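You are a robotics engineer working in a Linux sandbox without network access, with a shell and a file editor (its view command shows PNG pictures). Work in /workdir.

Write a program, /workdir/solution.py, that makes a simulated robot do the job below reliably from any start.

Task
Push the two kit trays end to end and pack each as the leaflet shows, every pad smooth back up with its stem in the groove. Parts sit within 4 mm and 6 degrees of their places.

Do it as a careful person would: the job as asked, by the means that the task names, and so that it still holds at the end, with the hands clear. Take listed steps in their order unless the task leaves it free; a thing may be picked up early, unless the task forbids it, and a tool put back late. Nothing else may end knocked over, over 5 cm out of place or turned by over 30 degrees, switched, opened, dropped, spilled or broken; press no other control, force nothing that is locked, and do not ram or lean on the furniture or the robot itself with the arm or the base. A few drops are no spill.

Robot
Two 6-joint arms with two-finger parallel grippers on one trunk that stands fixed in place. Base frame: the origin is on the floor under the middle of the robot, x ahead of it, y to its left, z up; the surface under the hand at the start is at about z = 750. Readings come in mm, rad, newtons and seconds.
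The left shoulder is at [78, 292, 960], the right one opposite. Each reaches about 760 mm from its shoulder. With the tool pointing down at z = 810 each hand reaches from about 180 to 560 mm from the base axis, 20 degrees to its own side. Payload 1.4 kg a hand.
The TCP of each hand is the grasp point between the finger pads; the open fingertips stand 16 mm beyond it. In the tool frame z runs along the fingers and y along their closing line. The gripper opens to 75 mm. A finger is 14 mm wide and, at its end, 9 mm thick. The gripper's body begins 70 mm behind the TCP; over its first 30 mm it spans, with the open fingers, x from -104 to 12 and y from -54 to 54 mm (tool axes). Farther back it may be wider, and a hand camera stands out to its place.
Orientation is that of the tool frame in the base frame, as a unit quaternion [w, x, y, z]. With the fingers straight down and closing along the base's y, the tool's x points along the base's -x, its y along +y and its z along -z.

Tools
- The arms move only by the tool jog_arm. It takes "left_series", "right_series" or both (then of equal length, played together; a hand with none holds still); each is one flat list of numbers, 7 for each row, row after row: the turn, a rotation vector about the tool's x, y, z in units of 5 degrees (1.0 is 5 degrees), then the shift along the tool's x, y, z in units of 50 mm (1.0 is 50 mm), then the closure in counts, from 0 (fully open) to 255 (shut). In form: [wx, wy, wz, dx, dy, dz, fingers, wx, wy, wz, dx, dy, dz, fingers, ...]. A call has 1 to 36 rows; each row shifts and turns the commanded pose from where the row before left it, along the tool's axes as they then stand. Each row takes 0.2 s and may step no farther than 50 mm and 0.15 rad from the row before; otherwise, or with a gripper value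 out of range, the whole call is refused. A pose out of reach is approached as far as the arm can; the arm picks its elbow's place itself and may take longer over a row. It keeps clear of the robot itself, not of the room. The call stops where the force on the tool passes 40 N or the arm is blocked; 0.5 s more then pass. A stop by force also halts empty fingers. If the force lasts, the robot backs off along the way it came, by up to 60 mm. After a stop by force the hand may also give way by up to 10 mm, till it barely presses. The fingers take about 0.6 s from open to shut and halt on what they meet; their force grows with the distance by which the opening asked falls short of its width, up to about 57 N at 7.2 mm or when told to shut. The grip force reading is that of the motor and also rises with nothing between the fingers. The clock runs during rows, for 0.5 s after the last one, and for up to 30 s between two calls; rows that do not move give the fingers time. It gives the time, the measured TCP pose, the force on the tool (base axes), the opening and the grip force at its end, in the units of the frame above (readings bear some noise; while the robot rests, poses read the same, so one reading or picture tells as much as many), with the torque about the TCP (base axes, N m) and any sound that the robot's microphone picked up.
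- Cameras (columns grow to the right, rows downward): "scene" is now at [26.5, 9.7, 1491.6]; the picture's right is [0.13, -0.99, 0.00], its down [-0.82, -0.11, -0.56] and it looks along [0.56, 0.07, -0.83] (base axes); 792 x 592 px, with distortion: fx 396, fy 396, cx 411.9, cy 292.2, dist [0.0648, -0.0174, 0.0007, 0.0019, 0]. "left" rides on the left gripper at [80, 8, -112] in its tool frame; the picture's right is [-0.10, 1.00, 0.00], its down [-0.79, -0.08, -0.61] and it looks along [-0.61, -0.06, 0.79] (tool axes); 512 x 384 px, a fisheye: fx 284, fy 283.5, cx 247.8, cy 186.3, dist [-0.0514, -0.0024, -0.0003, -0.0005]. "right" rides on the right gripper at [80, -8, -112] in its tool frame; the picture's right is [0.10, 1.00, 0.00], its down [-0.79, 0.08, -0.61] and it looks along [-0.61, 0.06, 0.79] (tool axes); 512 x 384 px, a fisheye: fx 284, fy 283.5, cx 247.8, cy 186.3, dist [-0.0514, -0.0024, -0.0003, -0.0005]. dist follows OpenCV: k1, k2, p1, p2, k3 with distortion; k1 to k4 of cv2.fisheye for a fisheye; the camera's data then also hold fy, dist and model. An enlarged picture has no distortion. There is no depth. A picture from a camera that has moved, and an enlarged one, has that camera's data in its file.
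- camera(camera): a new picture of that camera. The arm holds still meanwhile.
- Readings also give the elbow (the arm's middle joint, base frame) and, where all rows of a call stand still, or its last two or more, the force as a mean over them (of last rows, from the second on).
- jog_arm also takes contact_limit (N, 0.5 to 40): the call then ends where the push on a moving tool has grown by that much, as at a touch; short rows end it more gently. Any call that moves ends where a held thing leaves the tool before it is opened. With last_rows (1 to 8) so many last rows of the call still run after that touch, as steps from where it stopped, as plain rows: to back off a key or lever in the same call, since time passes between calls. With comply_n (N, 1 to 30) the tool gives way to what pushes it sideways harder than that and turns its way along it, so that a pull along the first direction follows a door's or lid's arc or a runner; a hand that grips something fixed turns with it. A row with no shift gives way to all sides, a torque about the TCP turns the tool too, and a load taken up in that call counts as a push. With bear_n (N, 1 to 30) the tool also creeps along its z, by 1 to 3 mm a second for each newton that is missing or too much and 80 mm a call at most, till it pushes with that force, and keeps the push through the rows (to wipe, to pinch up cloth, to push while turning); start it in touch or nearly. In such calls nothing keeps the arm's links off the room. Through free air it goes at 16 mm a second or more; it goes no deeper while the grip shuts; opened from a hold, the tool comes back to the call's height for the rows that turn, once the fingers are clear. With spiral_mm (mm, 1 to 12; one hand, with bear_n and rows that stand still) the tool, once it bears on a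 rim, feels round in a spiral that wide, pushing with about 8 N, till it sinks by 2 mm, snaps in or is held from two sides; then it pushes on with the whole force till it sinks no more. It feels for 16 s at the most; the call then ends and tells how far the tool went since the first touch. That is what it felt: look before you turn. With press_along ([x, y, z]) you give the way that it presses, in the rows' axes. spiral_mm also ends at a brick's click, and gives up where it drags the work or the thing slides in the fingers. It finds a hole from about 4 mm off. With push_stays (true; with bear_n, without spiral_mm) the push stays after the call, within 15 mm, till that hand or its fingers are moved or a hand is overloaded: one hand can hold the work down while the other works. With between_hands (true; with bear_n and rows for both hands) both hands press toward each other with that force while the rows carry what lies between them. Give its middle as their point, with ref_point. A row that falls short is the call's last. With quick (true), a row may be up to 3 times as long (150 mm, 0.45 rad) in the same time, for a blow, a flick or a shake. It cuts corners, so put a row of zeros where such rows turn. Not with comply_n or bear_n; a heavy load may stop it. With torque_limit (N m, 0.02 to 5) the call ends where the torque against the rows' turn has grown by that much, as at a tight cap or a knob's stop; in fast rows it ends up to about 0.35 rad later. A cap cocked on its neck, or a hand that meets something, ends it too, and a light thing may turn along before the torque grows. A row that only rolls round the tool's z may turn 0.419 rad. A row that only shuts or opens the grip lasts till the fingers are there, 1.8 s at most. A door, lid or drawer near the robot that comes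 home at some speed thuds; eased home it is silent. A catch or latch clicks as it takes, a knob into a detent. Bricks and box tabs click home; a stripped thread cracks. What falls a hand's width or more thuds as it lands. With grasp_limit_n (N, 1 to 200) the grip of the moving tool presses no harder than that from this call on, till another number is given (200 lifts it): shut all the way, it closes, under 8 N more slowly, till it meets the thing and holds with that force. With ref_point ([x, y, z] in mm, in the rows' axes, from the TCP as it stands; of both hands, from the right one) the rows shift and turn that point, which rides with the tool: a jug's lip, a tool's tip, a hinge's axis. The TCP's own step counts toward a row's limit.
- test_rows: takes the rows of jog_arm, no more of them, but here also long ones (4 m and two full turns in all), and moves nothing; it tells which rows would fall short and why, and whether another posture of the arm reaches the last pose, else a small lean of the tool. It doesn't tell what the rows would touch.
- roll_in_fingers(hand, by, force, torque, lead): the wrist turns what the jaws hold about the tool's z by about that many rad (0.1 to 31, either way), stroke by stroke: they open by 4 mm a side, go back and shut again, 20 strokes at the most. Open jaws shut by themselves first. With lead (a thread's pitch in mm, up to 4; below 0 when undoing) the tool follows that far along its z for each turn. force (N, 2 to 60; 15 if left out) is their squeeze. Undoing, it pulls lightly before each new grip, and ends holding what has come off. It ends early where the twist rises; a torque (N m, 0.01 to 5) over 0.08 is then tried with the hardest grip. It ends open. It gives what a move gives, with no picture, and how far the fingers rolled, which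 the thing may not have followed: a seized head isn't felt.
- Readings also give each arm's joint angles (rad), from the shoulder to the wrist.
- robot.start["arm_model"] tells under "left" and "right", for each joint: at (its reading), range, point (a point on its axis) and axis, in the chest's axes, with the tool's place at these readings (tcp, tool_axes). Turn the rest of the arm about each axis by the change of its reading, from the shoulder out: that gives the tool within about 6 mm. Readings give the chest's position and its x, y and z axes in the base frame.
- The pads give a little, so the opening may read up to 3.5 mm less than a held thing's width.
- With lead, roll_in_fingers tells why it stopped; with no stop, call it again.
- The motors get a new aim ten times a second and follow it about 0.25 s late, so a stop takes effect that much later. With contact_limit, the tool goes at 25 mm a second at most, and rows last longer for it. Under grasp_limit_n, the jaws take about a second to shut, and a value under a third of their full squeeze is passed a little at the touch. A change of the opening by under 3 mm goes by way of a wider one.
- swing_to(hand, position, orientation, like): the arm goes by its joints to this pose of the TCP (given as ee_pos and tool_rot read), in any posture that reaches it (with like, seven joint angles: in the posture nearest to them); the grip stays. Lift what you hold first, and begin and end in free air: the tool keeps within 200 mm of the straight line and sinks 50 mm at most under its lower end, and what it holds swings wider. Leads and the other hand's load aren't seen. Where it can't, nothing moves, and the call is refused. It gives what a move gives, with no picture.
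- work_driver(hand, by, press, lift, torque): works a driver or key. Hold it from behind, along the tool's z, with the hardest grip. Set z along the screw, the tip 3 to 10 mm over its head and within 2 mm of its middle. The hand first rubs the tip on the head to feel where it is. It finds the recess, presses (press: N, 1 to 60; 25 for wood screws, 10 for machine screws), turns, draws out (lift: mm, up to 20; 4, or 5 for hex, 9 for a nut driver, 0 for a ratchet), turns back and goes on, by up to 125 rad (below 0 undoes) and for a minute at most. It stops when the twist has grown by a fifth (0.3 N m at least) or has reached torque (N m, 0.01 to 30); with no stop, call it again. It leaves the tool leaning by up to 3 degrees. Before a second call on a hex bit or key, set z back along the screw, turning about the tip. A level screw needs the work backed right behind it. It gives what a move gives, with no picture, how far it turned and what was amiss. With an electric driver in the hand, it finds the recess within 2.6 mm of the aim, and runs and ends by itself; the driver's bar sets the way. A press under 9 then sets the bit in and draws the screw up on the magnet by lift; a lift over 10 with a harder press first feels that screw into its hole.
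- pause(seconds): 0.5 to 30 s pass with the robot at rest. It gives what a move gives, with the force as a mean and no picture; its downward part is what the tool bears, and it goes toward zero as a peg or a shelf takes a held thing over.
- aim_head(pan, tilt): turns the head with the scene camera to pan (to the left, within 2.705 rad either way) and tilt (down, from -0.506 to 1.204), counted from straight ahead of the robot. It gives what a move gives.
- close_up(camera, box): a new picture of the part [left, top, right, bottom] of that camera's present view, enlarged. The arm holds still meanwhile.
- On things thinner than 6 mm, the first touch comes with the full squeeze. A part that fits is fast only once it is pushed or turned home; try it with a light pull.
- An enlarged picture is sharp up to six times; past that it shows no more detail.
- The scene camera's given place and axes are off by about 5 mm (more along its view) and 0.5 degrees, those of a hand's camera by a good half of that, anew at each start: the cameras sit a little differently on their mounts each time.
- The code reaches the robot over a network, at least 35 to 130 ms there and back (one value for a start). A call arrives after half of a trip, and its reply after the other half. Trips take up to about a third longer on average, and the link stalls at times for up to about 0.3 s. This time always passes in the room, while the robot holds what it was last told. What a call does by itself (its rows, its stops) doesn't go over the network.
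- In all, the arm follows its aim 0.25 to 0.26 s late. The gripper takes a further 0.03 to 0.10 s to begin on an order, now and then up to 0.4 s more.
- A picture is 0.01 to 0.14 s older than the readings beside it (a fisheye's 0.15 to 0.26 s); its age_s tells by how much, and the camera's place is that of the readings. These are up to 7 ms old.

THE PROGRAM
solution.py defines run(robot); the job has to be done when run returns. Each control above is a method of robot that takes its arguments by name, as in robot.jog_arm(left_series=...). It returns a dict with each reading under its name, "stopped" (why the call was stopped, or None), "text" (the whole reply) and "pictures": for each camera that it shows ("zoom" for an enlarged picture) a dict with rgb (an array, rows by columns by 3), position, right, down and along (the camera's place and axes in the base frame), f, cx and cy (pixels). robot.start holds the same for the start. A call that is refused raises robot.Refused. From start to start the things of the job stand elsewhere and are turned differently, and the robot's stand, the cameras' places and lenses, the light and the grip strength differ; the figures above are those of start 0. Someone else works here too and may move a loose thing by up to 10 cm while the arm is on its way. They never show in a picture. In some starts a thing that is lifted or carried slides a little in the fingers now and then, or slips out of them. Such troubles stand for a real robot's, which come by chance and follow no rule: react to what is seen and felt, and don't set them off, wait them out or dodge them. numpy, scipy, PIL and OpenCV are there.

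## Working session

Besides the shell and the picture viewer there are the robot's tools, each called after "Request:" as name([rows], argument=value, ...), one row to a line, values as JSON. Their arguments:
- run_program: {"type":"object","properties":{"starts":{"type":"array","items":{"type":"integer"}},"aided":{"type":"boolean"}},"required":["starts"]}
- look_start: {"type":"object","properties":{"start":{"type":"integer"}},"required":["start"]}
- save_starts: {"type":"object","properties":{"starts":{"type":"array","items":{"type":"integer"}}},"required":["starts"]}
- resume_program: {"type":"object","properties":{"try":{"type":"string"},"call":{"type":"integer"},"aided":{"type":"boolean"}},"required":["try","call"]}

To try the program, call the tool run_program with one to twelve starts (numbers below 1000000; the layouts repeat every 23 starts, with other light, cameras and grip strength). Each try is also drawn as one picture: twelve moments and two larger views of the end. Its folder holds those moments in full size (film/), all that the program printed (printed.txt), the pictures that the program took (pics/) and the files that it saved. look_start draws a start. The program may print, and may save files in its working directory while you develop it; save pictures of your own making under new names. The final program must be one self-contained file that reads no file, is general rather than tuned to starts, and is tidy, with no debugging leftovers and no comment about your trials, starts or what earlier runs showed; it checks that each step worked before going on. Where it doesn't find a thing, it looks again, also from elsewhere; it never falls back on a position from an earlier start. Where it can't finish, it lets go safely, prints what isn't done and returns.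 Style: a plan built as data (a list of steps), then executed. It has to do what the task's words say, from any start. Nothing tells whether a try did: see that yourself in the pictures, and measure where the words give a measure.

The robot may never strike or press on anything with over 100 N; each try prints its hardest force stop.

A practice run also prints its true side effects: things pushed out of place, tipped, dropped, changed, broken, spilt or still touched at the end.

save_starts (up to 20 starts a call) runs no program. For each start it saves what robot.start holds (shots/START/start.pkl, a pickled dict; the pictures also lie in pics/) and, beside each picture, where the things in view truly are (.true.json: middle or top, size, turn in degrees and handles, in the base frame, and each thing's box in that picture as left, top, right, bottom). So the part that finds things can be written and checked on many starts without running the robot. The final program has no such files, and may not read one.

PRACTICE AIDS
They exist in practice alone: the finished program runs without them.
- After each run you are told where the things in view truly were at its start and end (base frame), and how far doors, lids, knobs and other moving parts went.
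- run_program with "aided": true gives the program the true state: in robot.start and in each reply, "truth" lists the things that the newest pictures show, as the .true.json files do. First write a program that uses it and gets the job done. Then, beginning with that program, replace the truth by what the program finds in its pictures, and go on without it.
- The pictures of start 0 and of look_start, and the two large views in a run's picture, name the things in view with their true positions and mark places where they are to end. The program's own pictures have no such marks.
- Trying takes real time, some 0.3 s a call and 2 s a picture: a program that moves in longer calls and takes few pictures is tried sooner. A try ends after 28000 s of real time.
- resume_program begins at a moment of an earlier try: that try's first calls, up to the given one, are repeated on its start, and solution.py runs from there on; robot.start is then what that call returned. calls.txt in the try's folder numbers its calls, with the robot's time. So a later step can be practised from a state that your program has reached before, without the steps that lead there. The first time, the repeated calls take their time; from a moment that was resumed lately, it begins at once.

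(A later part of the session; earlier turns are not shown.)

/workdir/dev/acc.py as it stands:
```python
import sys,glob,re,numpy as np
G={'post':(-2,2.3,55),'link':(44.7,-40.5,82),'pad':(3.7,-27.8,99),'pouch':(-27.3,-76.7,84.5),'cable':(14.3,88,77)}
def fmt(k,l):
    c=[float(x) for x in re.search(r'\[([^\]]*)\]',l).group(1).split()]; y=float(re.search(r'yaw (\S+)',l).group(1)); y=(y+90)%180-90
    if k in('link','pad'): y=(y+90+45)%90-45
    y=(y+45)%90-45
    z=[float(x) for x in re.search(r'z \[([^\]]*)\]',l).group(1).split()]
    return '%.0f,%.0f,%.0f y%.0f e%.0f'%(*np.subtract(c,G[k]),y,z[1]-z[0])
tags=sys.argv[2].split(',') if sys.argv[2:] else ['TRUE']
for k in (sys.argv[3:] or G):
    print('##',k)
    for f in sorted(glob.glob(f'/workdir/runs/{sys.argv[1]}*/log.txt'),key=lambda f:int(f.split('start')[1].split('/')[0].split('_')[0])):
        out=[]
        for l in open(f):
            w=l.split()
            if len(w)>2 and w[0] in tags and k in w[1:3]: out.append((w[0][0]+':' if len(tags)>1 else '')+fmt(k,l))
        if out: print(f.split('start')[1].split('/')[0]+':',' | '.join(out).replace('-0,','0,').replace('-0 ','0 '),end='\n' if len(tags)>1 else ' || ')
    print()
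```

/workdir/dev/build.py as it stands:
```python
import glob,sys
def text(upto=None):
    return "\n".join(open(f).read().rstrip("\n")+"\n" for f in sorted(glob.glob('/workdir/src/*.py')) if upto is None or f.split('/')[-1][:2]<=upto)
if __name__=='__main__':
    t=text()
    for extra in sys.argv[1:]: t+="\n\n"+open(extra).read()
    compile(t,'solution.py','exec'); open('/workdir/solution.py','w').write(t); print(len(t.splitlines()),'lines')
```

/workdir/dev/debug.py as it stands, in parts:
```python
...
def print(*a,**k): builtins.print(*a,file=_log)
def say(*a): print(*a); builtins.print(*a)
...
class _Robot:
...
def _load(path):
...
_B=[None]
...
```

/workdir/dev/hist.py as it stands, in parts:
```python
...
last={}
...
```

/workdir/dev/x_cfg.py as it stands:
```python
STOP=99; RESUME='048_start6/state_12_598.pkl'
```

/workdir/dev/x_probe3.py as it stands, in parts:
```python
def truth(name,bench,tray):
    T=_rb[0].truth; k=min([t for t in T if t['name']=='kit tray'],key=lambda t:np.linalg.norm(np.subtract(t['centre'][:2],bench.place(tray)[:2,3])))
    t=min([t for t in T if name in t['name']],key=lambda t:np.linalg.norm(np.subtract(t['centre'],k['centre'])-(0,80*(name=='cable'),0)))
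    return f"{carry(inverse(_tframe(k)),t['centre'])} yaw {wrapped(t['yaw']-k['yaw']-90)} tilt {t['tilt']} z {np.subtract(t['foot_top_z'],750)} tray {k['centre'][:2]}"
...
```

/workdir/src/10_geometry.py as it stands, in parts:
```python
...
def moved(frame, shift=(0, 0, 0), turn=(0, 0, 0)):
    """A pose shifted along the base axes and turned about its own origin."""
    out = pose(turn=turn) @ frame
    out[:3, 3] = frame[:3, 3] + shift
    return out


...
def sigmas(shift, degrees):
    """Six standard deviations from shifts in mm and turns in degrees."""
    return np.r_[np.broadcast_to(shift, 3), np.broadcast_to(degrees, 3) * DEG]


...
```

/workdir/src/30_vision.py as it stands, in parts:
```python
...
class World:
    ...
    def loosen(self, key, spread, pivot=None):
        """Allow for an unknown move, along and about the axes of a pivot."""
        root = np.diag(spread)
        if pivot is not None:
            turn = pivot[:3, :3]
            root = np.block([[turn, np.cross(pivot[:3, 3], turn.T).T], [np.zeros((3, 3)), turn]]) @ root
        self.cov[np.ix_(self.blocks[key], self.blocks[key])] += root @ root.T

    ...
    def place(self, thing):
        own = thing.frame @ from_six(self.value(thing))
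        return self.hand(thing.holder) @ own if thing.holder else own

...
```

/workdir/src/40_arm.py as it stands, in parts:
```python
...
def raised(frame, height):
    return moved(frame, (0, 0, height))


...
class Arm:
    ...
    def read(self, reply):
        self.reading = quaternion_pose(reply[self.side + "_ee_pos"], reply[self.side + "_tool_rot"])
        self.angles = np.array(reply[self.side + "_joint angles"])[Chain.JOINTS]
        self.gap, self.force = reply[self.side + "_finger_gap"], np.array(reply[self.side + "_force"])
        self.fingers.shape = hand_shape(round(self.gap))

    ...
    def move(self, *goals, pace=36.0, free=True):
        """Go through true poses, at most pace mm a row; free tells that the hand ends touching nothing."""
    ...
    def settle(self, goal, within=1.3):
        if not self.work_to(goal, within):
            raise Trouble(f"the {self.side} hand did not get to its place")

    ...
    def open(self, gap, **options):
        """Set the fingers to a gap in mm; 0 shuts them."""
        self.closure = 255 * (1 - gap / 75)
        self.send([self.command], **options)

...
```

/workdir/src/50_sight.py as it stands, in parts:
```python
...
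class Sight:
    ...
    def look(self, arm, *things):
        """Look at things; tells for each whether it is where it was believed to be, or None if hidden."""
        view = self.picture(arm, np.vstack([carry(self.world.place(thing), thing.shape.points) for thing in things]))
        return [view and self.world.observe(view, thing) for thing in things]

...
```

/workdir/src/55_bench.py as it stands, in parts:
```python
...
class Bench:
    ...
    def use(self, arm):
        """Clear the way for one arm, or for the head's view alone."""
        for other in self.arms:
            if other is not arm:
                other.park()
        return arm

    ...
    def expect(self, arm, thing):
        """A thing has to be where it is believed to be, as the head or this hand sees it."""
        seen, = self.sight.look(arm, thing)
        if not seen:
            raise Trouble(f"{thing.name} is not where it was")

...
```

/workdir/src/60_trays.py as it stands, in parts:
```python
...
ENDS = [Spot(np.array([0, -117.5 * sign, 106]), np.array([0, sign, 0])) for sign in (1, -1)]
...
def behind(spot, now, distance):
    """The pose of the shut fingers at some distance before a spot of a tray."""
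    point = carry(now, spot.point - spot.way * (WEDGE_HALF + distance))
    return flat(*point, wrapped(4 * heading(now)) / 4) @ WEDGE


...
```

```bash
cd /workdir; cat src/10_geometry.py | sed -n 1,191p
```

```text
import collections
import copy
import functools
import itertools
import math

import cv2
import numpy as np
from scipy.spatial import ConvexHull

DEG = math.pi / 180
TABLE = 750.0


# ---------------------------------------------------------------- poses

def pose(shift=(0, 0, 0), turn=(0, 0, 0)):
    """A 4 x 4 pose from a shift (mm) and a rotation vector (rad)."""
    out = np.eye(4)
    out[:3, :3] = cv2.Rodrigues(np.array(turn, float))[0]
    out[:3, 3] = shift
    return out


def about(axis, degrees):
    return pose(turn=np.eye(3)["xyz".index(axis)] * degrees * DEG)


def inverse(frame):
    out = np.eye(4)
    out[:3, :3] = frame[:3, :3].T
    out[:3, 3] = -frame[:3, :3].T @ frame[:3, 3]
    return out


def from_six(six):
    return pose(six[:3], six[3:])


def to_six(frame):
    """The shift and the rotation vector of a pose."""
    turn = frame[:3, :3]
    sine = np.array([turn[2, 1] - turn[1, 2], turn[0, 2] - turn[2, 0], turn[1, 0] - turn[0, 1]]) / 2
    size, cosine = np.linalg.norm(sine), (np.trace(turn) - 1) / 2
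    if size < 1e-4:
        return np.r_[frame[:3, 3], sine if cosine > 0 else cv2.Rodrigues(turn)[0].ravel()]
    return np.r_[frame[:3, 3], sine * math.atan2(size, cosine) / size]


def difference(goal, now):
    """The shift and the turn, in base axes, that lead from one pose to another."""
    return np.r_[goal[:3, 3] - now[:3, 3], to_six(goal @ inverse(now))[3:]]


def moved(frame, shift=(0, 0, 0), turn=(0, 0, 0)):
    """A pose shifted along the base axes and turned about its own origin."""
    out = pose(turn=turn) @ frame
    out[:3, 3] = frame[:3, 3] + shift
    return out


def carry(frame, points):
    return np.asarray(points, float) @ frame[:3, :3].T + frame[:3, 3]


def flat(x, y, z, degrees):
    return pose((x, y, z), (0, 0, degrees * DEG))


def heading(frame):
    """Where a pose's x axis points, in degrees."""
    return math.degrees(math.atan2(frame[1, 0] - frame[0, 1], frame[0, 0] + frame[1, 1]))


def wrapped(degrees):
    return (degrees + 180) % 360 - 180


def frame_of(axes, position):
    """A pose from three measured axes (rows) and a position."""
    left, _, right = np.linalg.svd(np.array(axes, float).T)
    out = pose(position)
    out[:3, :3] = left @ right
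    return out


def quaternion_pose(position, quaternion):
    w, vector = quaternion[0], np.array(quaternion[1:], float)
    size = np.linalg.norm(vector) + 1e-12
    return pose(position, vector / size * 2 * math.atan2(size, w))


def sigmas(shift, degrees):
    """Six standard deviations from shifts in mm and turns in degrees."""
    return np.r_[np.broadcast_to(shift, 3), np.broadcast_to(degrees, 3) * DEG]


# ---------------------------------------------------------------- kinematics

Load = collections.namedtuple("Load", "mass centre")
NO_LOAD = Load(0.0, (0, 0, 0))


class Chain:
    """The six joints of one arm."""

    JOINTS = [0, 1, 3, 4, 5, 6]

    def __init__(self, start, side):
        model = start["arm_model"][side]
        chest = frame_of(start["chest axes"], start["chest position"])
        self.rest = np.array(model["at"])[self.JOINTS]
        self.range = np.array(model["range"])[self.JOINTS]
        self.points = carry(chest, np.array(model["point"])[self.JOINTS])
        self.axes = np.array(model["axis"])[self.JOINTS] @ chest[:3, :3].T
        self.axes /= np.linalg.norm(self.axes, axis=1, keepdims=True)
        self.tool = chest @ frame_of(model["tool_axes"], model["tcp"])
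        self.twists = np.zeros((6, 4, 4))
        self.twists[:, :3, :3] = np.cross(np.eye(3), self.axes[:, None])
        self.twists[:, :3, 3] = np.cross(self.points, self.axes)

    def links(self, angles):
        """The tool's pose, and a point on and the direction of each joint's axis."""
        turn = (angles - self.rest)[:, None, None]
        steps = np.eye(4) + np.sin(turn) * self.twists + (1 - np.cos(turn)) * (self.twists @ self.twists)
        frames = np.array(list(itertools.accumulate(steps, np.matmul)))
        points, axes = (np.einsum("nij,nj->ni", frames[:, :3, :3], each) for each in (self.points, self.axes))
        return frames[-1] @ self.tool, points + frames[:, :3, 3], axes

    def forward(self, angles):
        return self.links(angles)[0]

    def jacobian(self, goal):
        """How the tool shifts and turns with each joint, at a pose."""
        tool, points, axes = self.links(self.posture(goal)[0])
        return np.vstack([np.cross(axes, tool[:3, 3] - points).T, axes.T])

    def weight(self, angles, load, own=True):
        """The rough torque of gravity (N m) on each joint from a load, and from the arm's own mass."""
        tool, points, axes = self.links(angles)
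        masses = [(load.mass, carry(tool, load.centre), 6)]
        if own:
            masses += [(0.9, (points[1] + points[2]) / 2, 2), (0.9, (points[2] + points[3]) / 2, 3),
                       (0.4, points[3], 3), (0.4, points[4], 4), (0.9, carry(tool, (-35, 0, -100)), 6)]
        torque = np.zeros(6)
        for mass, centre, joints in masses:
            lever = centre - points[:joints]
            torque[:joints] += mass * 9.81e-3 * (lever[:, 0] * axes[:joints, 1] - lever[:, 1] * axes[:joints, 0])
        return torque

    def posture(self, goal):
        """Joint angles with the elbow up for a pose, and the reach (mm) that is left to spare."""
        wrist, pointing = carry(goal, (-44, 0, -166)) - self.points[0], goal[:3, 2]
        swing = math.atan2(wrist[1], wrist[0])
        outward, sideways = carry(about("z", -swing / DEG), pointing)[:2]
        pitch = math.atan2(outward, -pointing[2])
        reach = math.hypot(wrist[0], wrist[1]) - 20 - 74 * math.sin(pitch)
        rise = wrist[2] - 41 + 74 * math.cos(pitch)
        span = math.hypot(reach, rise)
        bend = math.acos(np.clip((264 ** 2 + 252.2 ** 2 - span ** 2) / (2 * 264 * 252.2), -1, 1))
        upper = math.atan2(reach, rise) - math.asin(252.2 * math.sin(bend) / min(span, 516.2))
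        lower = upper + math.pi - bend
        mirror = np.sign(self.axes[0, 2])
        angles = np.array([mirror * swing, upper, math.pi + 0.24 - bend, math.pi - 0.24 - pitch - lower,
                           math.pi / 2 - mirror * math.asin(sideways), 0.0])
        tool, _, axes = self.links(angles)
        angles[5] = heading(inverse(tool) @ goal) * DEG * np.sign(axes[5] @ tool[:3, 2])
        to_stops = np.minimum(angles - self.range[:, 0], self.range[:, 1] - angles).min()
        return angles, min(516 - span, 200 * to_stops)

    def from_body(self, goal):
        """How far (mm) the hand's camera stays from the robot's trunk and from its own shoulder."""
        x, y, z = camera = carry(goal, (80, 0, -112))
        return min(max(x - 192, z - 873, abs(y) - 450), math.hypot(*(camera - self.points[0])[:2]) - 80)

    def within_reach(self, goal):
        """A pose, kept off the joints' stops and the body and drawn in as far as is needed."""
        for _ in range(25):
            angles, spare = self.posture(goal)
            allowed = np.clip(angles, *(self.range + (0.04, -0.04)).T)
            outward = (goal[:3, 3] - self.points[0]) * (1, 1, 0)
            outward /= np.linalg.norm(outward)
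            if spare < 5 and (allowed != angles).any():
                goal = moved(goal, turn=difference(self.forward(allowed), self.forward(angles))[3:])
            elif spare < 5:
                goal = moved(goal, -6 * outward)
            elif self.from_body(goal) < 5:
                goal = moved(goal, 5 * outward + (0, 0, 3))
            else:
                break
        return goal
```

```bash
cd /workdir/runs; for s in 0 3 5 6 11 18; do echo "-- $s"; awk 'index($0,"== 5 ")==1{p=1} index($0,"== 7 ")==1{p=0} p' 048_start$s/log.txt | grep -E "belief link|release at|before link|press " | sed -E 's/ lead .*//; s/, / /g; s/  +/ /g; s/ tilt .*//' | cut -c1-110 | tail -9; done
```

```text
-- 0
 belief link true [ 48. -42. 114.] belief err [-1.1 -1. 1. ] yaw -90.0
 press l x3 [1.5 -1.0 2.8 -0.3 -0.5 0.1] F [-4.7 1.6 1.2]
 release at [1.3 -1.7 13.8 -0.3 -0.5 0.1] F [-4.7 1.6 1.2]
 before link true [ 46. -44. 95.] belief err [-0.1 1.9 0.8] yaw -90.0
 belief link true [ 45. -44. 141.] belief err [-0.1 -1.3 -0.6] yaw -90.0
 belief link true [ 45. -39. 118.] belief err [-0.2 -0.5 -0.2] yaw -90.0
 press r x1 [0.3 -0.4 0.9 0.0 0.1 0.1] F [ 0.3 -0.2 1. ]
 release at [0.8 0.6 12.0 0.0 0.1 0.1] F [ 0.3 -0.2 1. ]
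 before link true [ 45. -38. 94.] belief err [ 0.5 -1.9 0. ] yaw -90.0
-- 3
 belief link true [ 44. -43. 116.] belief err [-1.3 -0.2 -0.8] yaw -90.0
 press r x1 [-1.0 0.0 1.1 -0.0 -0.1 0.2] F [ 2.2 -0.3 0.8]
 release at [-0.4 1.1 12.3 0.0 -0.1 0.2] F [ 2.2 -0.3 0.8]
 before link true [ 45. -40. 97.] belief err [-0.7 0.6 -2.7] yaw -90.0
 belief link true [ 45.2 -44.8 143. ] belief err [ 1.2 0.3 -0.5] yaw -91.0
 belief link true [ 44.2 -43.8 117. ] belief err [ 1.3 0.9 -0. ] yaw -90.0
 press r x2 [1.0 -0.6 1.3 -0.0 -0.2 -0.0] F [-4.2 -2.1 -0.1]
 release at [1.6 0.4 12.4 -0.0 -0.2 -0.0] F [-4.2 -2.1 -0.1]
 before link true [ 46.2 -43.8 95. ] belief err [ 0.1 3.7 -0.6] yaw -90.0
-- 5
 press r x3 [2.7 -0.1 10.1 0.6 -0.8 0.2] F [-1.9 -4.6 21.5]
 belief link true [ 46.5 -43.4 116. ] belief err [ 0.8 0.4 -0.8] yaw -91.0
 press r x3 [3.5 0.9 10.0 0.7 -1.3 0.1] F [-1.2 -2.8 17.4]
 belief link true [ 48.6 -44.3 140. ] belief err [ 1.1 0.1 -1. ] yaw -91.0
 belief link true [ 46.5 -42.4 117. ] belief err [ 1.2 0. -0.8] yaw -92.0
 belief link true [ 46.5 -43.4 118. ] belief err [ 0.6 0.4 -0.4] yaw -92.0
 press r x2 [-0.5 -0.5 1.9 -0.0 0.0 -0.1] F [ 0.1 -1.2 3.5]
 release at [-1.0 -1.0 13.0 -0.0 0.0 -0.1] F [ 0.1 -1.2 3.5]
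 before link true [ 44.5 -43.5 95. ] belief err [-0.9 2. -0. ] yaw -92.0
-- 6
 belief link true [ 50.5 -41.3 117. ] belief err [-0.2 -0.7 -0.4] yaw -90.0
 press r x3 [2.5 -0.1 9.3 0.6 -1.2 -0.1] F [-2.8 -2.3 14.6]
 belief link true [ 47.5 -42.4 115. ] belief err [ 1.2 -0.7 -0.8] yaw -90.0
 press r x3 [2.9 0.0 9.0 0.8 -1.1 0.0] F [-0.6 -2.9 15.5]
 belief link true [ 44.8 -43.2 141. ] belief err [ 1.4 -0.5 -1.6] yaw -91.0
 belief link true [ 44.7 -40.2 115. ] belief err [ 1.6 -0.1 -0.9] yaw -91.0
 press r x3 [-1.0 -0.3 0.1 -0.2 0.1 -0.0] F [ 2.9 -0.2 -0.9]
 release at [-0.5 0.7 11.1 -0.2 0.1 -0.0] F [ 2.9 -0.2 -0.9]
 before link true [ 44.7 -41.2 94. ] belief err [-0.5 1.4 -0.9] yaw -92.0
-- 11
 belief link true [ 52.7 -40.1 145. ] belief err [-2.1 -0.7 0.6] yaw -90.0
 belief link true [ 50.6 -35.1 120. ] belief err [-0.1 -1.1 0. ] yaw -90.0
 belief link true [ 43.7 -41.2 116. ] belief err [-0.2 -1.5 -0.4] yaw -90.0
 belief link true [ 48.7 -37.2 123. ] belief err [ 0. -0.7 0.2] yaw -90.0
 belief link true [ 45. -45. 138.] belief err [-0. -0.4 -0.4] yaw -91.0
 belief link true [ 42. -42. 116.] belief err [ 0.8 -0.7 -1.3] yaw -90.0
 press r x1 [-0.4 1.1 -0.3 0.2 -0.1 0.1] F [ 1.2 -0.6 0.5]
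 release at [0.1 2.2 10.6 0.2 -0.1 0.1] F [ 1.2 -0.6 0.5]
 before link true [ 43.7 -39.2 94. ] belief err [ 1.1 0.9 -1.4] yaw -90.0
-- 18
 belief link true [ 44. -43. 115.] belief err [ 0.5 -0.3 0.5] yaw -90.0
 press r x1 [-0.8 -0.9 1.1 -0.1 -0.1 0.1] F [ 0.8 -0.5 1.7]
 release at [-0.2 0.2 12.2 -0.1 -0.1 0.1] F [ 0.8 -0.5 1.7]
 before link true [ 43. -42. 95.] belief err [ 1.5 1.7 -0.8] yaw -90.0
 belief link true [ 42. -44. 142.] belief err [0.2 0.2 0.6] yaw -91.0
 belief link true [ 42. -41. 115.] belief err [ 0.4 -0. 1.1] yaw -90.0
 press r x2 [0.3 -0.6 1.7 0.1 -0.2 0.1] F [-2.7 -0.8 1.1]
 release at [1.0 0.4 12.7 0.1 -0.2 0.1] F [-2.7 -0.8 1.1]
 before link true [ 44. -43. 94.] belief err [1.6 2.9 0.7] yaw -90.0
```

```bash
cd /workdir; python dev/acc.py 048 before,after,packed,TRUE post pouch cable; for s in 0 3 5 6 7 11 18 22; do echo "-- $s"; grep -E "^== |MOVED" runs/048_start$s/log.txt | awk '/^==/{s=$2; next} s>=9{print s, $0}' | grep -E "post|pouch" | sed -E 's/  +/ /g' | cut -c1-120 | head -8; done
```

```text
## post
0: b:3,-2,0 y-13 e92 | a:2,-2,0 y-1 e92 | p:3,-2,0 y-1 e93 | b:3,-1,8 y-7 e94 | a:2,0,-1 y0 e95 | p:2,-1,0 y0 e95 | T:3,3,0 y0 e95 | T:2,-2,0 y0 e95
3: b:1,-2,2 y6 e93 | a:2,-2,0 y0 e95 | p:2,-2,0 y0 e95 | b:2,3,0 y-1 e92 | a:2,3,0 y-2 e92 | p:2,3,0 y-1 e92 | T:2,-2,0 y-1 e95 | T:0,2,1 y1 e104
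5: b:0,1,0 y16 e94 | a:1,1,0 y-1 e95 | p:1,1,0 y-1 e95 | b:1,0,0 y-1 e92 | a:1,0,0 y1 e95 | p:1,0,0 y0 e95 | T:0,-1,0 y1 e95 | T:0,1,0 y-1 e95
6: b:2,-2,1 y-41 e92 | a:2,-2,0 y0 e95 | p:2,-2,0 y0 e95 | b:3,3,1 y-33 e94 | a:3,3,0 y-1 e94 | p:3,3,0 y-1 e94 | T:1,-4,0 y0 e95 | T:0,1,-1 y0 e95
7: b:-2,1,0 y2 e94 | a:-2,1,0 y0 e95 | p:-2,1,0 y0 e95 | b:2,2,0 y0 e92 | T:-2,0,0 y-1 e95 | T:-1,-4,1 y0 e104
11: b:-1,0,0 y-5 e94 | a:-1,2,0 y0 e95 | p:-1,0,0 y0 e95 | T:-1,-1,0 y0 e95
18: b:2,-2,0 y-1 e93 | a:2,-2,0 y-1 e95 | p:2,-2,0 y-1 e95 | b:3,-1,8 y-7 e98 | a:2,0,-1 y0 e96 | p:2,0,0 y0 e95 | T:3,-2,0 y0 e95 | T:2,0,0 y0 e95
22: b:3,-3,3 y-2 e92 | a:3,-2,0 y0 e92 | p:3,-2,0 y-2 e92 | b:2,3,2 y-30 e92 | T:2,-2,0 y0 e95 | T:0,-2,1 y1 e104

## pouch
0: b:0,-3,10 y0 e59 | a:1,-5,-2 y0 e65 | p:1,-5,-2 y0 e65 | T:-2,-5,-2 y-1 e67
3: b:1,-2,16 y0 e65 | a:-2,3,-2 y-8 e68 | p:-2,3,-2 y-8 e68 | T:-2,2,-2 y-10 e69
5: b:0,-2,2 y0 e42 | a:2,-6,0 y2 e53 | p:2,-5,0 y2 e57 | T:-2,-5,-2 y0 e67
6: b:2,-1,2 y-1 e42 | a:1,-6,0 y-2 e56 | p:1,-6,0 y-2 e56 | b:2,-2,14 y0 e62 | a:0,-2,-2 y2 e63 | p:0,-2,-2 y2 e63 | T:0,-5,0 y0 e63 | T:0,-2,-2 y2 e63
7: T:0,-22,20 y-14 e15 | T:-16,-8,-48 y0 e68
11: b:1,-1,2 y0 e36 | a:0,-4,2 y3 e44 | p:0,-3,2 y5 e48 | b:0,-1,4 y1 e40 | a:4,-7,-68 y3 e30 | p:4,-7,-68 y3 e30 | T:-2,-5,0 y0 e68 | T:4,-7,-68 y3 e30
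18: b:-1,-2,2 y0 e37 | a:1,-4,0 y0 e57 | p:1,-4,-2 y0 e59 | b:0,-3,2 y0 e42 | a:1,-4,0 y0 e54 | p:1,-4,0 y0 e55 | T:-20,-4,-50 y-2 e66 | T:-1,-4,-2 y-1 e66

## cable
3: b:-1,1,27 y0 e33 | a:2,-1,0 y1 e33 | p:2,-1,0 y1 e33 | T:2,-1,0 y1 e33
5: b:-2,-116,35 y1 e19 | a:-2,-116,35 y1 e17 | b:3,0,26 y0 e31 | a:2,-3,0 y5 e34 | p:2,-3,0 y5 e34 | b:1,0,27 y-1 e33 | a:3,-1,0 y3 e34 | p:3,-1,0 y3 e34 | T:2,-2,0 y5 e33 | T:3,-1,0 y3 e34
6: b:1,-116,34 y-1 e17 | a:1,-116,35 y-1 e17 | b:3,-4,33 y-1 e25 | a:1,-4,1 y6 e35 | p:1,-4,1 y6 e35 | b:-2,0,27 y0 e34 | a:2,1,0 y-1 e34 | p:2,1,0 y-1 e34 | T:1,-4,1 y6 e35 | T:2,1,0 y-1 e34
11: b:2,-116,34 y1 e17 | a:2,-116,35 y1 e17 | b:2,-1,26 y1 e30 | a:3,-1,-1 y3 e33 | p:3,-1,0 y3 e34 | b:-3,0,29 y2 e33 | a:-7,0,-10 y1 e67 | p:-7,0,-9 y1 e67 | T:3,-1,0 y3 e34 | T:-7,0,-9 y1 e67
18: b:-2,-115,36 y0 e18 | a:-2,-115,35 y0 e17 | b:0,-1,26 y2 e32 | a:1,-2,1 y2 e35 | p:1,-2,1 y2 e34 | T:2,-2,1 y1 e34
22: T:20,18,34 y2 e17

-- 0
-- 3
-- 5
-- 6
9 MOVED call 486 kit post [391. 104. 804.] -> [392. 110. 805.] yaw -2.0 tilt 90 z [757.0, 852.0]
-- 7
10 MOVED call 463 kit screw pouch [303. 18. 891.] -> [304. 5. 855.] yaw -14.0 tilt 165 z [846.0, 864.0]
11 MOVED call 525 kit screw pouch [ 304. -217. 889.] -> [ 290. -213. 786.] yaw 179.0 tilt 90 z [752.0, 820.0]
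12 MOVED call 570 kit screw pouch [306. 9. 856.] -> [313. 7. 855.] yaw -15.0 tilt 166 z [847.0, 864.0]
-- 11
-- 18
12 MOVED call 954 kit screw pouch [411. 75. 831.] -> [396. 75. 785.] yaw 180.0 tilt 90 z [752.0, 818.0]
-- 22
```

```bash
cd /workdir/runs; for s in 5 6 11 18; do echo "-- $s"; awk 'index($0,"== 9 ")==1{p=1} index($0,"== 11 ")==1{p=0} p' 048_start$s/log.txt | grep -E "release at|before pouch|after pouch|packed pouch|open 10|pick pouch" | sed -E 's/ lead .*//; s/, / /g; s/  +/ /g' | cut -c1-140 | tail -12; done
```

```text
-- 5
 pick pouch 2 right room 40 at [506.6 -471.9 756.0 0.3 -0.4 -94.5] grip [-21.0 0.0 40.2 0.0 -7.0 0.0]
 release at [-2.1 -2.0 0.8 0.1 2.9 -0.2] F [0.5 0.4 1.4]
 before pouch true [-27.3 -79. 86. ] belief err [-1.5 0.2 -1.1] yaw 0.0 tilt 90 z [ 65. 107.]
 after pouch true [-25.7 -82.5 84. ] belief err [-3.6 2.5 0.9] yaw 2.0 tilt 90 z [ 58. 111.]
 open 10: gap 9.7 force 0.1 hand moved [-0.6 -1.1 -0.2 -0.4 -0.2 -0.1]
 packed pouch true [-25.8 -81.5 85. ] belief err [-2.7 -0.1 -1.4] yaw 2.0 tilt 96 z [ 56. 113.]
 pick pouch 1 right room 15 at [557.5 -474.8 756.0 0.3 -0.5 -94.2] grip [-22.5 -0.9 40.6 3.0 -12.0 -0.3]
 pick pouch 1 right room 16 at [558.0 -474.4 756.0 0.5 -0.7 -94.1] grip [-22.5 -0.9 40.6 3.0 -12.0 -0.3]
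 pick pouch 1 right room 17 at [558.8 -474.0 755.9 0.7 -1.0 -94.0] grip [-22.5 -0.9 40.6 3.0 -12.0 -0.3]
 pick pouch 1 right room 13 at [559.5 -473.4 755.9 1.0 -1.2 -93.9] grip [-21.0 -0.9 40.2 3.0 -7.0 -0.2]
-- 6
 pick pouch 2 right room 40 at [522.5 -437.4 756.0 0.6 -0.4 -87.9] grip [-21.0 0.0 40.2 0.0 -7.0 0.0]
 release at [-1.6 -0.8 2.8 0.0 2.6 0.0] F [ 1. -0.7 3.6]
 before pouch true [-25.7 -77.5 87. ] belief err [-3.1 -0.1 -0. ] yaw -1.0 tilt 90 z [ 66. 108.]
 after pouch true [-26.1 -83. 85. ] belief err [-3.3 5.9 -2.8] yaw -2.0 tilt 98 z [ 57. 113.]
 open 10: gap 10.0 force 0.0 hand moved [-0.7 0.5 -4.8 -0.0 -0.0 0.0]
 packed pouch true [-26.1 -83. 85. ] belief err [-1.1 6. -0.6] yaw -2.0 tilt 98 z [ 57. 113.]
 pick pouch 1 right room 11 at [572.9 -434.9 756.0 0.4 -0.8 -88.3] grip [-22.5 -0.9 40.6 3.0 -12.0 -0.3]
 release at [-1.8 -1.7 1.7 -0.2 2.4 -0.0] F [-0.4 -0.8 4.2]
 before pouch true [-25.6 -78.5 99. ] belief err [ -3.2 0.1 -13.1] yaw 0.0 tilt 90 z [ 68. 130.]
 after pouch true [-27.6 -78.5 83. ] belief err [-1.1 -2. 3.3] yaw 2.0 tilt 89 z [ 52. 115.]
 open 10: gap 9.7 force 0.0 hand moved [0.0 -1.9 0.4 -0.4 0.0 -0.2]
 packed pouch true [-27.6 -78.5 83. ] belief err [-1.5 3.4 0.5] yaw 2.0 tilt 89 z [ 52. 115.]
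-- 11
 pick pouch 2 right room 15 at [540.4 -529.5 756.0 1.0 -1.2 -99.7] grip [-21.0 -0.9 40.2 3.0 -7.0 -0.2]
 release at [-1.9 -1.6 3.5 -0.0 2.9 0.1] F [0.4 0.7 5.8]
 before pouch true [-26.7 -77.5 87. ] belief err [-2.5 -0.8 0.6] yaw 0.0 tilt 90 z [ 69. 105.]
 after pouch true [-27.2 -81. 86. ] belief err [-2.3 3.7 -1.3] yaw 3.0 tilt 95 z [ 64. 108.]
 open 10: gap 9.9 force 0.2 hand moved [-0.3 1.0 -3.0 0.2 -0.1 -0.1]
 packed pouch true [-27.2 -80. 86. ] belief err [-0.7 -0.2 -2. ] yaw 5.0 tilt 99 z [ 62. 110.]
 pick pouch 1 right room 17 at [590.8 -537.6 756.0 1.0 -1.3 -99.5] grip [-21.0 -4.3 39.7 15.0 -7.0 -0.9]
 release at [-2.9 -1.8 1.3 0.0 3.1 0.1] F [ 0.2 -0.3 1.2]
 before pouch true [-27.7 -77.5 88. ] belief err [-2. -1. -2.7] yaw 1.0 tilt 88 z [ 68. 108.]
 after pouch true [-23.7 -83.4 17. ] belief err [-5.9 4.6 68.2] yaw 3.0 tilt 90 z [ 2. 32.]
 open 10: gap 9.8 force 0.0 hand moved [-0.0 -0.2 -0.1 -0.2 -0.1 0.1]
 packed pouch true [-23.7 -83.4 17. ] belief err [-3.7 6.3 67.6] yaw 3.0 tilt 90 z [ 2. 32.]
-- 18
 pick pouch 2 right room 12 at [573.2 -308.6 756.0 0.5 -0.5 -93.1] grip [-22.5 0.0 40.6 0.0 -12.0 0.0]
 release at [-2.0 -1.3 2.4 0.1 2.7 -0.0] F [-1.2 -1.7 3. ]
 before pouch true [-28. -79. 86.] belief err [-1.1 0.9 0.5] yaw 0.0 tilt 90 z [ 68. 105.]
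 after pouch true [-26.6 -80.5 84. ] belief err [-2.6 1.3 -2.9] yaw 0.0 tilt 90 z [ 55. 112.]
 open 10: gap 9.1 force 0.1 hand moved [-0.1 -0.9 -5.4 -0.6 0.1 0.0]
 packed pouch true [-26.6 -80.5 83. ] belief err [-1.2 1.4 1. ] yaw 0.0 tilt 90 z [ 54. 113.]
 pick pouch 1 right room 20 at [623.4 -310.6 756.0 0.7 -0.7 -93.1] grip [-21.0 -3.5 39.9 12.0 -7.0 -0.7]
 release at [-2.0 -1.4 1.9 0.1 2.7 -0.1] F [-1. -0.8 2.9]
 before pouch true [-27. -80. 86.] belief err [-1.9 1.9 0. ] yaw 0.0 tilt 87 z [ 65. 107.]
 after pouch true [-26.6 -80.5 84. ] belief err [-3.4 0.5 1. ] yaw 0.0 tilt 90 z [ 57. 111.]
 open 10: gap 9.9 force 0.1 hand moved [-1.0 -1.5 -0.9 -0.7 0.3 -0.1]
 packed pouch true [-26.6 -80.5 84. ] belief err [ 1.1 1.7 -3.8] yaw 0.0 tilt 90 z [ 56. 111.]
```

```bash
cd /workdir; ls runs/007_start15/pics/ | grep -E "07[0-9]" | head -20; ls v | head -80 | tr '\n' ' '
```

```text
070_right.json
070_right.png
071_zoom.json
071_zoom.png
072_zoom.json
072_zoom.png
073_zoom.json
073_zoom.png
074_zoom.json
074_zoom.png
075_zoom.json
075_zoom.png
076_zoom.json
076_zoom.png
077_zoom.json
077_zoom.png
078_zoom.json
078_zoom.png
079_zoom.json
079_zoom.png
a.png above.png above_raw.png b.png c.png 
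```

```bash
cd /workdir; cat dev/hist.py; cat > dev/ph.py <<'EOF'
import sys,json,math,numpy as np
run=sys.argv[1]; first=int(sys.argv[2]); last={}
for l in open(f'/workdir/runs/{run}/truth.jsonl'):
    n,t,T,H=json.loads(l)
    if n<first: continue
    trays=[x for x in T if x[0]=='kit tray']
    for x in T:
        if x[0] not in('kit screw pouch','kit post'): continue
        for k in trays:
            a=math.radians(k[2]+90); d=np.subtract(x[1],k[1]); X,Y=d[0]*math.cos(a)+d[1]*math.sin(a),-d[0]*math.sin(a)+d[1]*math.cos(a)
            if abs(X)<75 and abs(Y)<118 and x[1][2]<850:
                key=(x[0],k[1][1]>20); e=x[4][1]-x[4][0]; v=np.array([X,Y,e,x[3],*k[1][:2]])
                if key not in last or np.abs(v-last[key]).max()>2.2:
                    last[key]=v; print(n,x[0][-5:],'RL'[key[1]],'%.0f %.0f e%.0f t%.0f tray %.0f %.0f'%tuple(v),'|',' '.join('%d:%.0f,%.0f,%.0f'%(g,*h[:3]) for g,h in H if abs(h[1])<450))
EOF
python dev/ph.py 048_start11 400 | head -20; grep "^== " runs/048_start11/log.txt | cut -c1-60 | tail -5;  python dev/ph.py 048_start5 400 | head -20; grep "^== " runs/048_start5/log.txt | cut -c1-60 | tail -5
```

```text
import sys,json,glob,numpy as np
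run,name=sys.argv[1:3]; after=int(sys.argv[3]) if sys.argv[3:] else 0
steps=sorted((int(f.split('_')[-1][:-4]),int(f.split('_')[-2])) for f in glob.glob(f'/workdir/runs/{run}/state_*.pkl'))
last={}
for l in open(f'/workdir/runs/{run}/truth.jsonl'):
    n,t,T,_=json.loads(l)
    for nm,c,yaw,tilt,z in T:
        if name in nm and n>=after and (name=='tray' or (c[2]<860 and c[2]>800 and z[1]<870 and c[0]<500 and abs(c[1])<260)):
            k=c[1]>-20; v=(np.array(c),np.array(z),yaw)
            if k not in last or np.abs(v[0]-last[k][0]).max()>1.5 or abs(np.ptp(v[1])-np.ptp(last[k][1]))>1.5 or abs(yaw-last[k][2])>1.5:
                print(f"{'RL'[k]} s{max(s for c0,s in steps if c0<n)} n{n} t{t:.0f} {[int(x) for x in c]} y{yaw:.0f} e{z[1]-z[0]:.0f}",end=' | '); last[k]=v
print()
409  post L -3 3 e95 t90 tray 388 70 | 
554 pouch L -27 -77 e36 t90 tray 388 70 | 4:341,-4,857
556  post L -3 1 e95 t90 tray 389 76 | 9:341,-3,854
556 pouch L -27 -81 e44 t95 tray 389 76 | 9:341,-3,854
559 pouch L -27 -80 e48 t99 tray 389 76 | 75:343,-4,938
583 pouch R -28 -77 e40 t88 tray 383 -166 | 5:338,-240,857
585 pouch R -24 -83 e30 t90 tray 384 -161 | 9:338,-240,857
647 pouch L -27 -82 e66 t90 tray 389 76 | 17:412,163,866
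== 9 pack a pouch into the left tray call 529 t 715 real 851
== 10 pack a pouch into the right tray call 560 t 764 real 9
== 11 pack a cable into the left tray call 589 t 808 real 95
== 12 pack a cable into the right tray call 653 t 895 real 1
== end call 683 t 942 real 1110
400  post L -2 -0 e95 t90 tray 337 111 | 74:284,32,934
400 pouch L -26 -81 e57 t96 tray 337 111 | 74:284,32,934
400  post R -2 2 e95 t90 tray 331 -128 | 74:284,32,934
466 pouch L -27 -81 e59 t92 tray 337 111 | 17:353,202,912
476 pouch L -27 -81 e63 t89 tray 337 111 | 17:357,201,868
506  post L -2 1 e94 t90 tray 338 108 | 0:331,238,856
506 pouch L -28 -82 e64 t90 tray 338 108 | 0:331,238,856
591 pouch L -28 -83 e67 t90 tray 336 108 | 0:253,30,856
== 9 pack a pouch into the left tray call 375 t 515 real 621
== 10 pack a pouch into the right tray call 401 t 560 real 6
== 11 pack a cable into the left tray call 423 t 608 real 72
== 12 pack a cable into the right tray call 482 t 700 real 8
== end call 632 t 869 real 1087
```

```bash
cd /workdir; grep -E "^(55[0-7]|58[2-6]) " runs/048_start11/moves.txt | sed -E 's/ q \[[^]]*\]//' | cut -c1-120; sed -n 553,557p runs/048_start11/calls.txt | cut -c1-250
cat > dev/x_open.py <<'EOF'

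def _run2(robot):
    r=_rb[0]=_Robot(robot); b=_B[0]=_load('/workdir/runs/'+RESUME)
    tray=b.trays[1]; arm=b.use(b.left); spot=ENDS[1]
    def ty():
        b.world.loosen(tray,sigmas((1,3,0),(0,0,1))); b.sight.look(arm,tray); b.sight.look(None,tray)
        return b.place(tray)[1,3],max(t['centre'][1] for t in r.truth if t['name']=='kit tray')
    def rows(gaps):
        t=r.t; arm.closure=255*(1-gaps[-1]/75)
        o=r.jog_arm(left_series=[float(x) for g in gaps for x in (0,0,0,0,0,0,255*(1-g/75))]); arm.read(o); return r.t-t
    arm.closure=255*(1-5/75)
    arm.move(raised(behind(spot,b.place(tray),9),55)); b.expect(arm,tray)
    arm.settle(behind(spot,b.place(tray),9),2)
    for gaps in ([10],[10,10],[6],[7],[8.5],[6,7,8,9,10],[5.3,5.6,5.9,6.2,6.5,6.8,7.1,7.4],[15],[9]):
        rows([5,5]); g0=arm.gap
        arm.move(behind(spot,b.place(tray),0),pace=6); arm.move(moved(arm.hand,(0,-3,0)),pace=2,free=False)
        y0=ty(); h=arm.hand; t=rows(gaps); g=arm.gap; y1=ty()
        say(gaps,'gap %.1f -> %.1f t %.2f tray %.1f (%.0f) hand %.1f'%(g0,g,t,y0[0]-y1[0],y0[1]-y1[1],(arm.hand-h)[1,3]))
    arm.move(raised(arm.hand,60))
EOF
echo "STOP=99; RESUME='048_start6/state_3_158.pkl'" > dev/x_cfg.py; python dev/build.py dev/debug.py dev/x_open.py dev/x_cfg.py
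```

```text
550 t756.7 r rows 14 p [334.6, -12.4, 859.8] gap 4.8 F [2.9, 3.0, 1.0] 
551 t757.9 r rows 3 p [334.7, -12.8, 858.8] gap 4.8 F [1.0, 1.9, 5.1] 
552 t758.9 r rows 2 p [334.8, -12.7, 858.3] gap 4.8 F [1.1, 1.9, 7.0] 
553 t759.9 r rows 2 p [335.4, -13.1, 857.8] gap 4.8 F [0.4, 0.7, 5.8] 
555 t761.0 r rows 2 p [335.1, -12.1, 854.8] gap 9.9 F [0.1, 0.8, 2.5] 
557 t762.7 r rows 5 p [335.9, -11.8, 878.0] gap 9.9 F [0.7, -0.7, -1.2] 
582 t803.4 r rows 2 p [328.0, -245.3, 857.6] gap 5.2 F [0.2, -0.3, 1.2] 
584 t804.7 r rows 2 p [328.0, -245.5, 857.5] gap 9.8 F [0.1, 0.1, 1.3] 
586 t806.4 r rows 5 p [328.0, -246.1, 879.1] gap 9.8 F [-0.6, 0.3, -2.0] 
553 759.9 s jog_arm
554 760.0 s camera
555 761.0 s jog_arm
556 761.1 s camera
557 762.7 s jog_arm
1759 lines
```

Request:
resume_program(try="048_start6", call=158, aided=true)

```text
start 6: the program ran to its end; ended at 287 s after 77 calls; force stops 0; side effects: none; picture: runs/051_start6/film.png
truly, at the start (base frame, mm): kit post middle [568.0, 50.0, 804.0], turned 0.0 degrees; kit link arm middle [322.0, -461.0, 764.0], turned 85.0 degrees; kit charging pad middle [392.0, 323.0, 788.0], turned -86.0 degrees; kit screw pouch middle [525.0, -441.0, 771.0], turned -88.0 degrees; kit cable bundle middle [423.0, -429.0, 764.0], turned 94.0 degrees; kit tray middle [393.0, -209.0, 801.0], turned -81.0 degrees; kit post middle [568.0, -195.0, 804.0], turned 0.0 degrees; kit link arm middle [368.0, -446.0, 764.0], turned -89.0 degrees; kit charging pad middle [537.0, 327.0, 788.0], turned -91.0 degrees; kit screw pouch middle [575.0, -439.0, 771.0], turned -88.0 degrees; kit cable bundle middle [474.0, -443.0, 764.0], turned -87.0 degrees; kit tray middle [385.0, 94.0, 801.0], turned -102.0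 degrees; small parts board middle [440.0, -444.0, 759.0], turned -88.0 degrees; pad rest middle [465.0, 325.0, 767.0], turned -89.0 degrees; post rest middle [558.0, -75.0, 775.0], turned -90.0 degrees
truly, at the end (base frame, mm): kit post middle [568.0, 50.0, 804.0], turned 0.0 degrees; kit link arm middle [322.0, -461.0, 764.0], turned 85.0 degrees; kit charging pad middle [392.0, 323.0, 788.0], turned -86.0 degrees; kit screw pouch middle [525.0, -441.0, 771.0], turned -88.0 degrees; kit cable bundle middle [423.0, -429.0, 764.0], turned 94.0 degrees; kit tray middle [382.0, -174.0, 801.0], turned -92.0 degrees; kit post middle [568.0, -195.0, 804.0], turned 0.0 degrees; kit link arm middle [368.0, -446.0, 764.0], turned -89.0 degrees; kit charging pad middle [537.0, 327.0, 788.0], turned -91.0 degrees; kit screw pouch middle [575.0, -439.0, 771.0], turned -88.0 degrees; kit cable bundle middle [474.0, -443.0, 764.0], turned -87.0 degrees; kit tray middle [392.0, 60.0, 801.0], turned -92.0 degrees; pad rest middle [465.0, 325.0, 767.0], turned -89.0 degrees; post rest middle [558.0, -75.0, 775.0], turned -90.0 degrees; small parts board middle [440.0, -444.0, 759.0], turned -88.0 degrees; leaflet middle [715.0, -70.0, 1017.0], turned -90.0 degrees
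[10] gap 6.1 -> 9.9 t 1.90 tray 2.1 (3) hand -0.4
[10, 10] gap 5.8 -> 9.2 t 1.90 tray 2.0 (2) hand -0.8
[6] gap 5.6 -> 5.6 t 1.60 tray 0.1 (0) hand 0.1
[7] gap 5.6 -> 6.6 t 1.50 tray 0.9 (1) hand -0.2
[8.5] gap 5.6 -> 8.9 t 2.00 tray 1.4 (2) hand -0.2
[6, 7, 8, 9, 10] gap 5.8 -> 10.2 t 2.30 tray 1.9 (2) hand -0.1
[5.3, 5.6, 5.9, 6.2, 6.5, 6.8, 7.1, 7.4] gap 4.7 -> 7.2 t 3.20 tray 1.1 (1) hand -0.3
[15] gap 4.2 -> 15.0 t 1.60 tray 4.6 (5) hand -0.4
[9] gap 5.9 -> 10.1 t 2.10 tray 1.8 (3) hand -1.6
```

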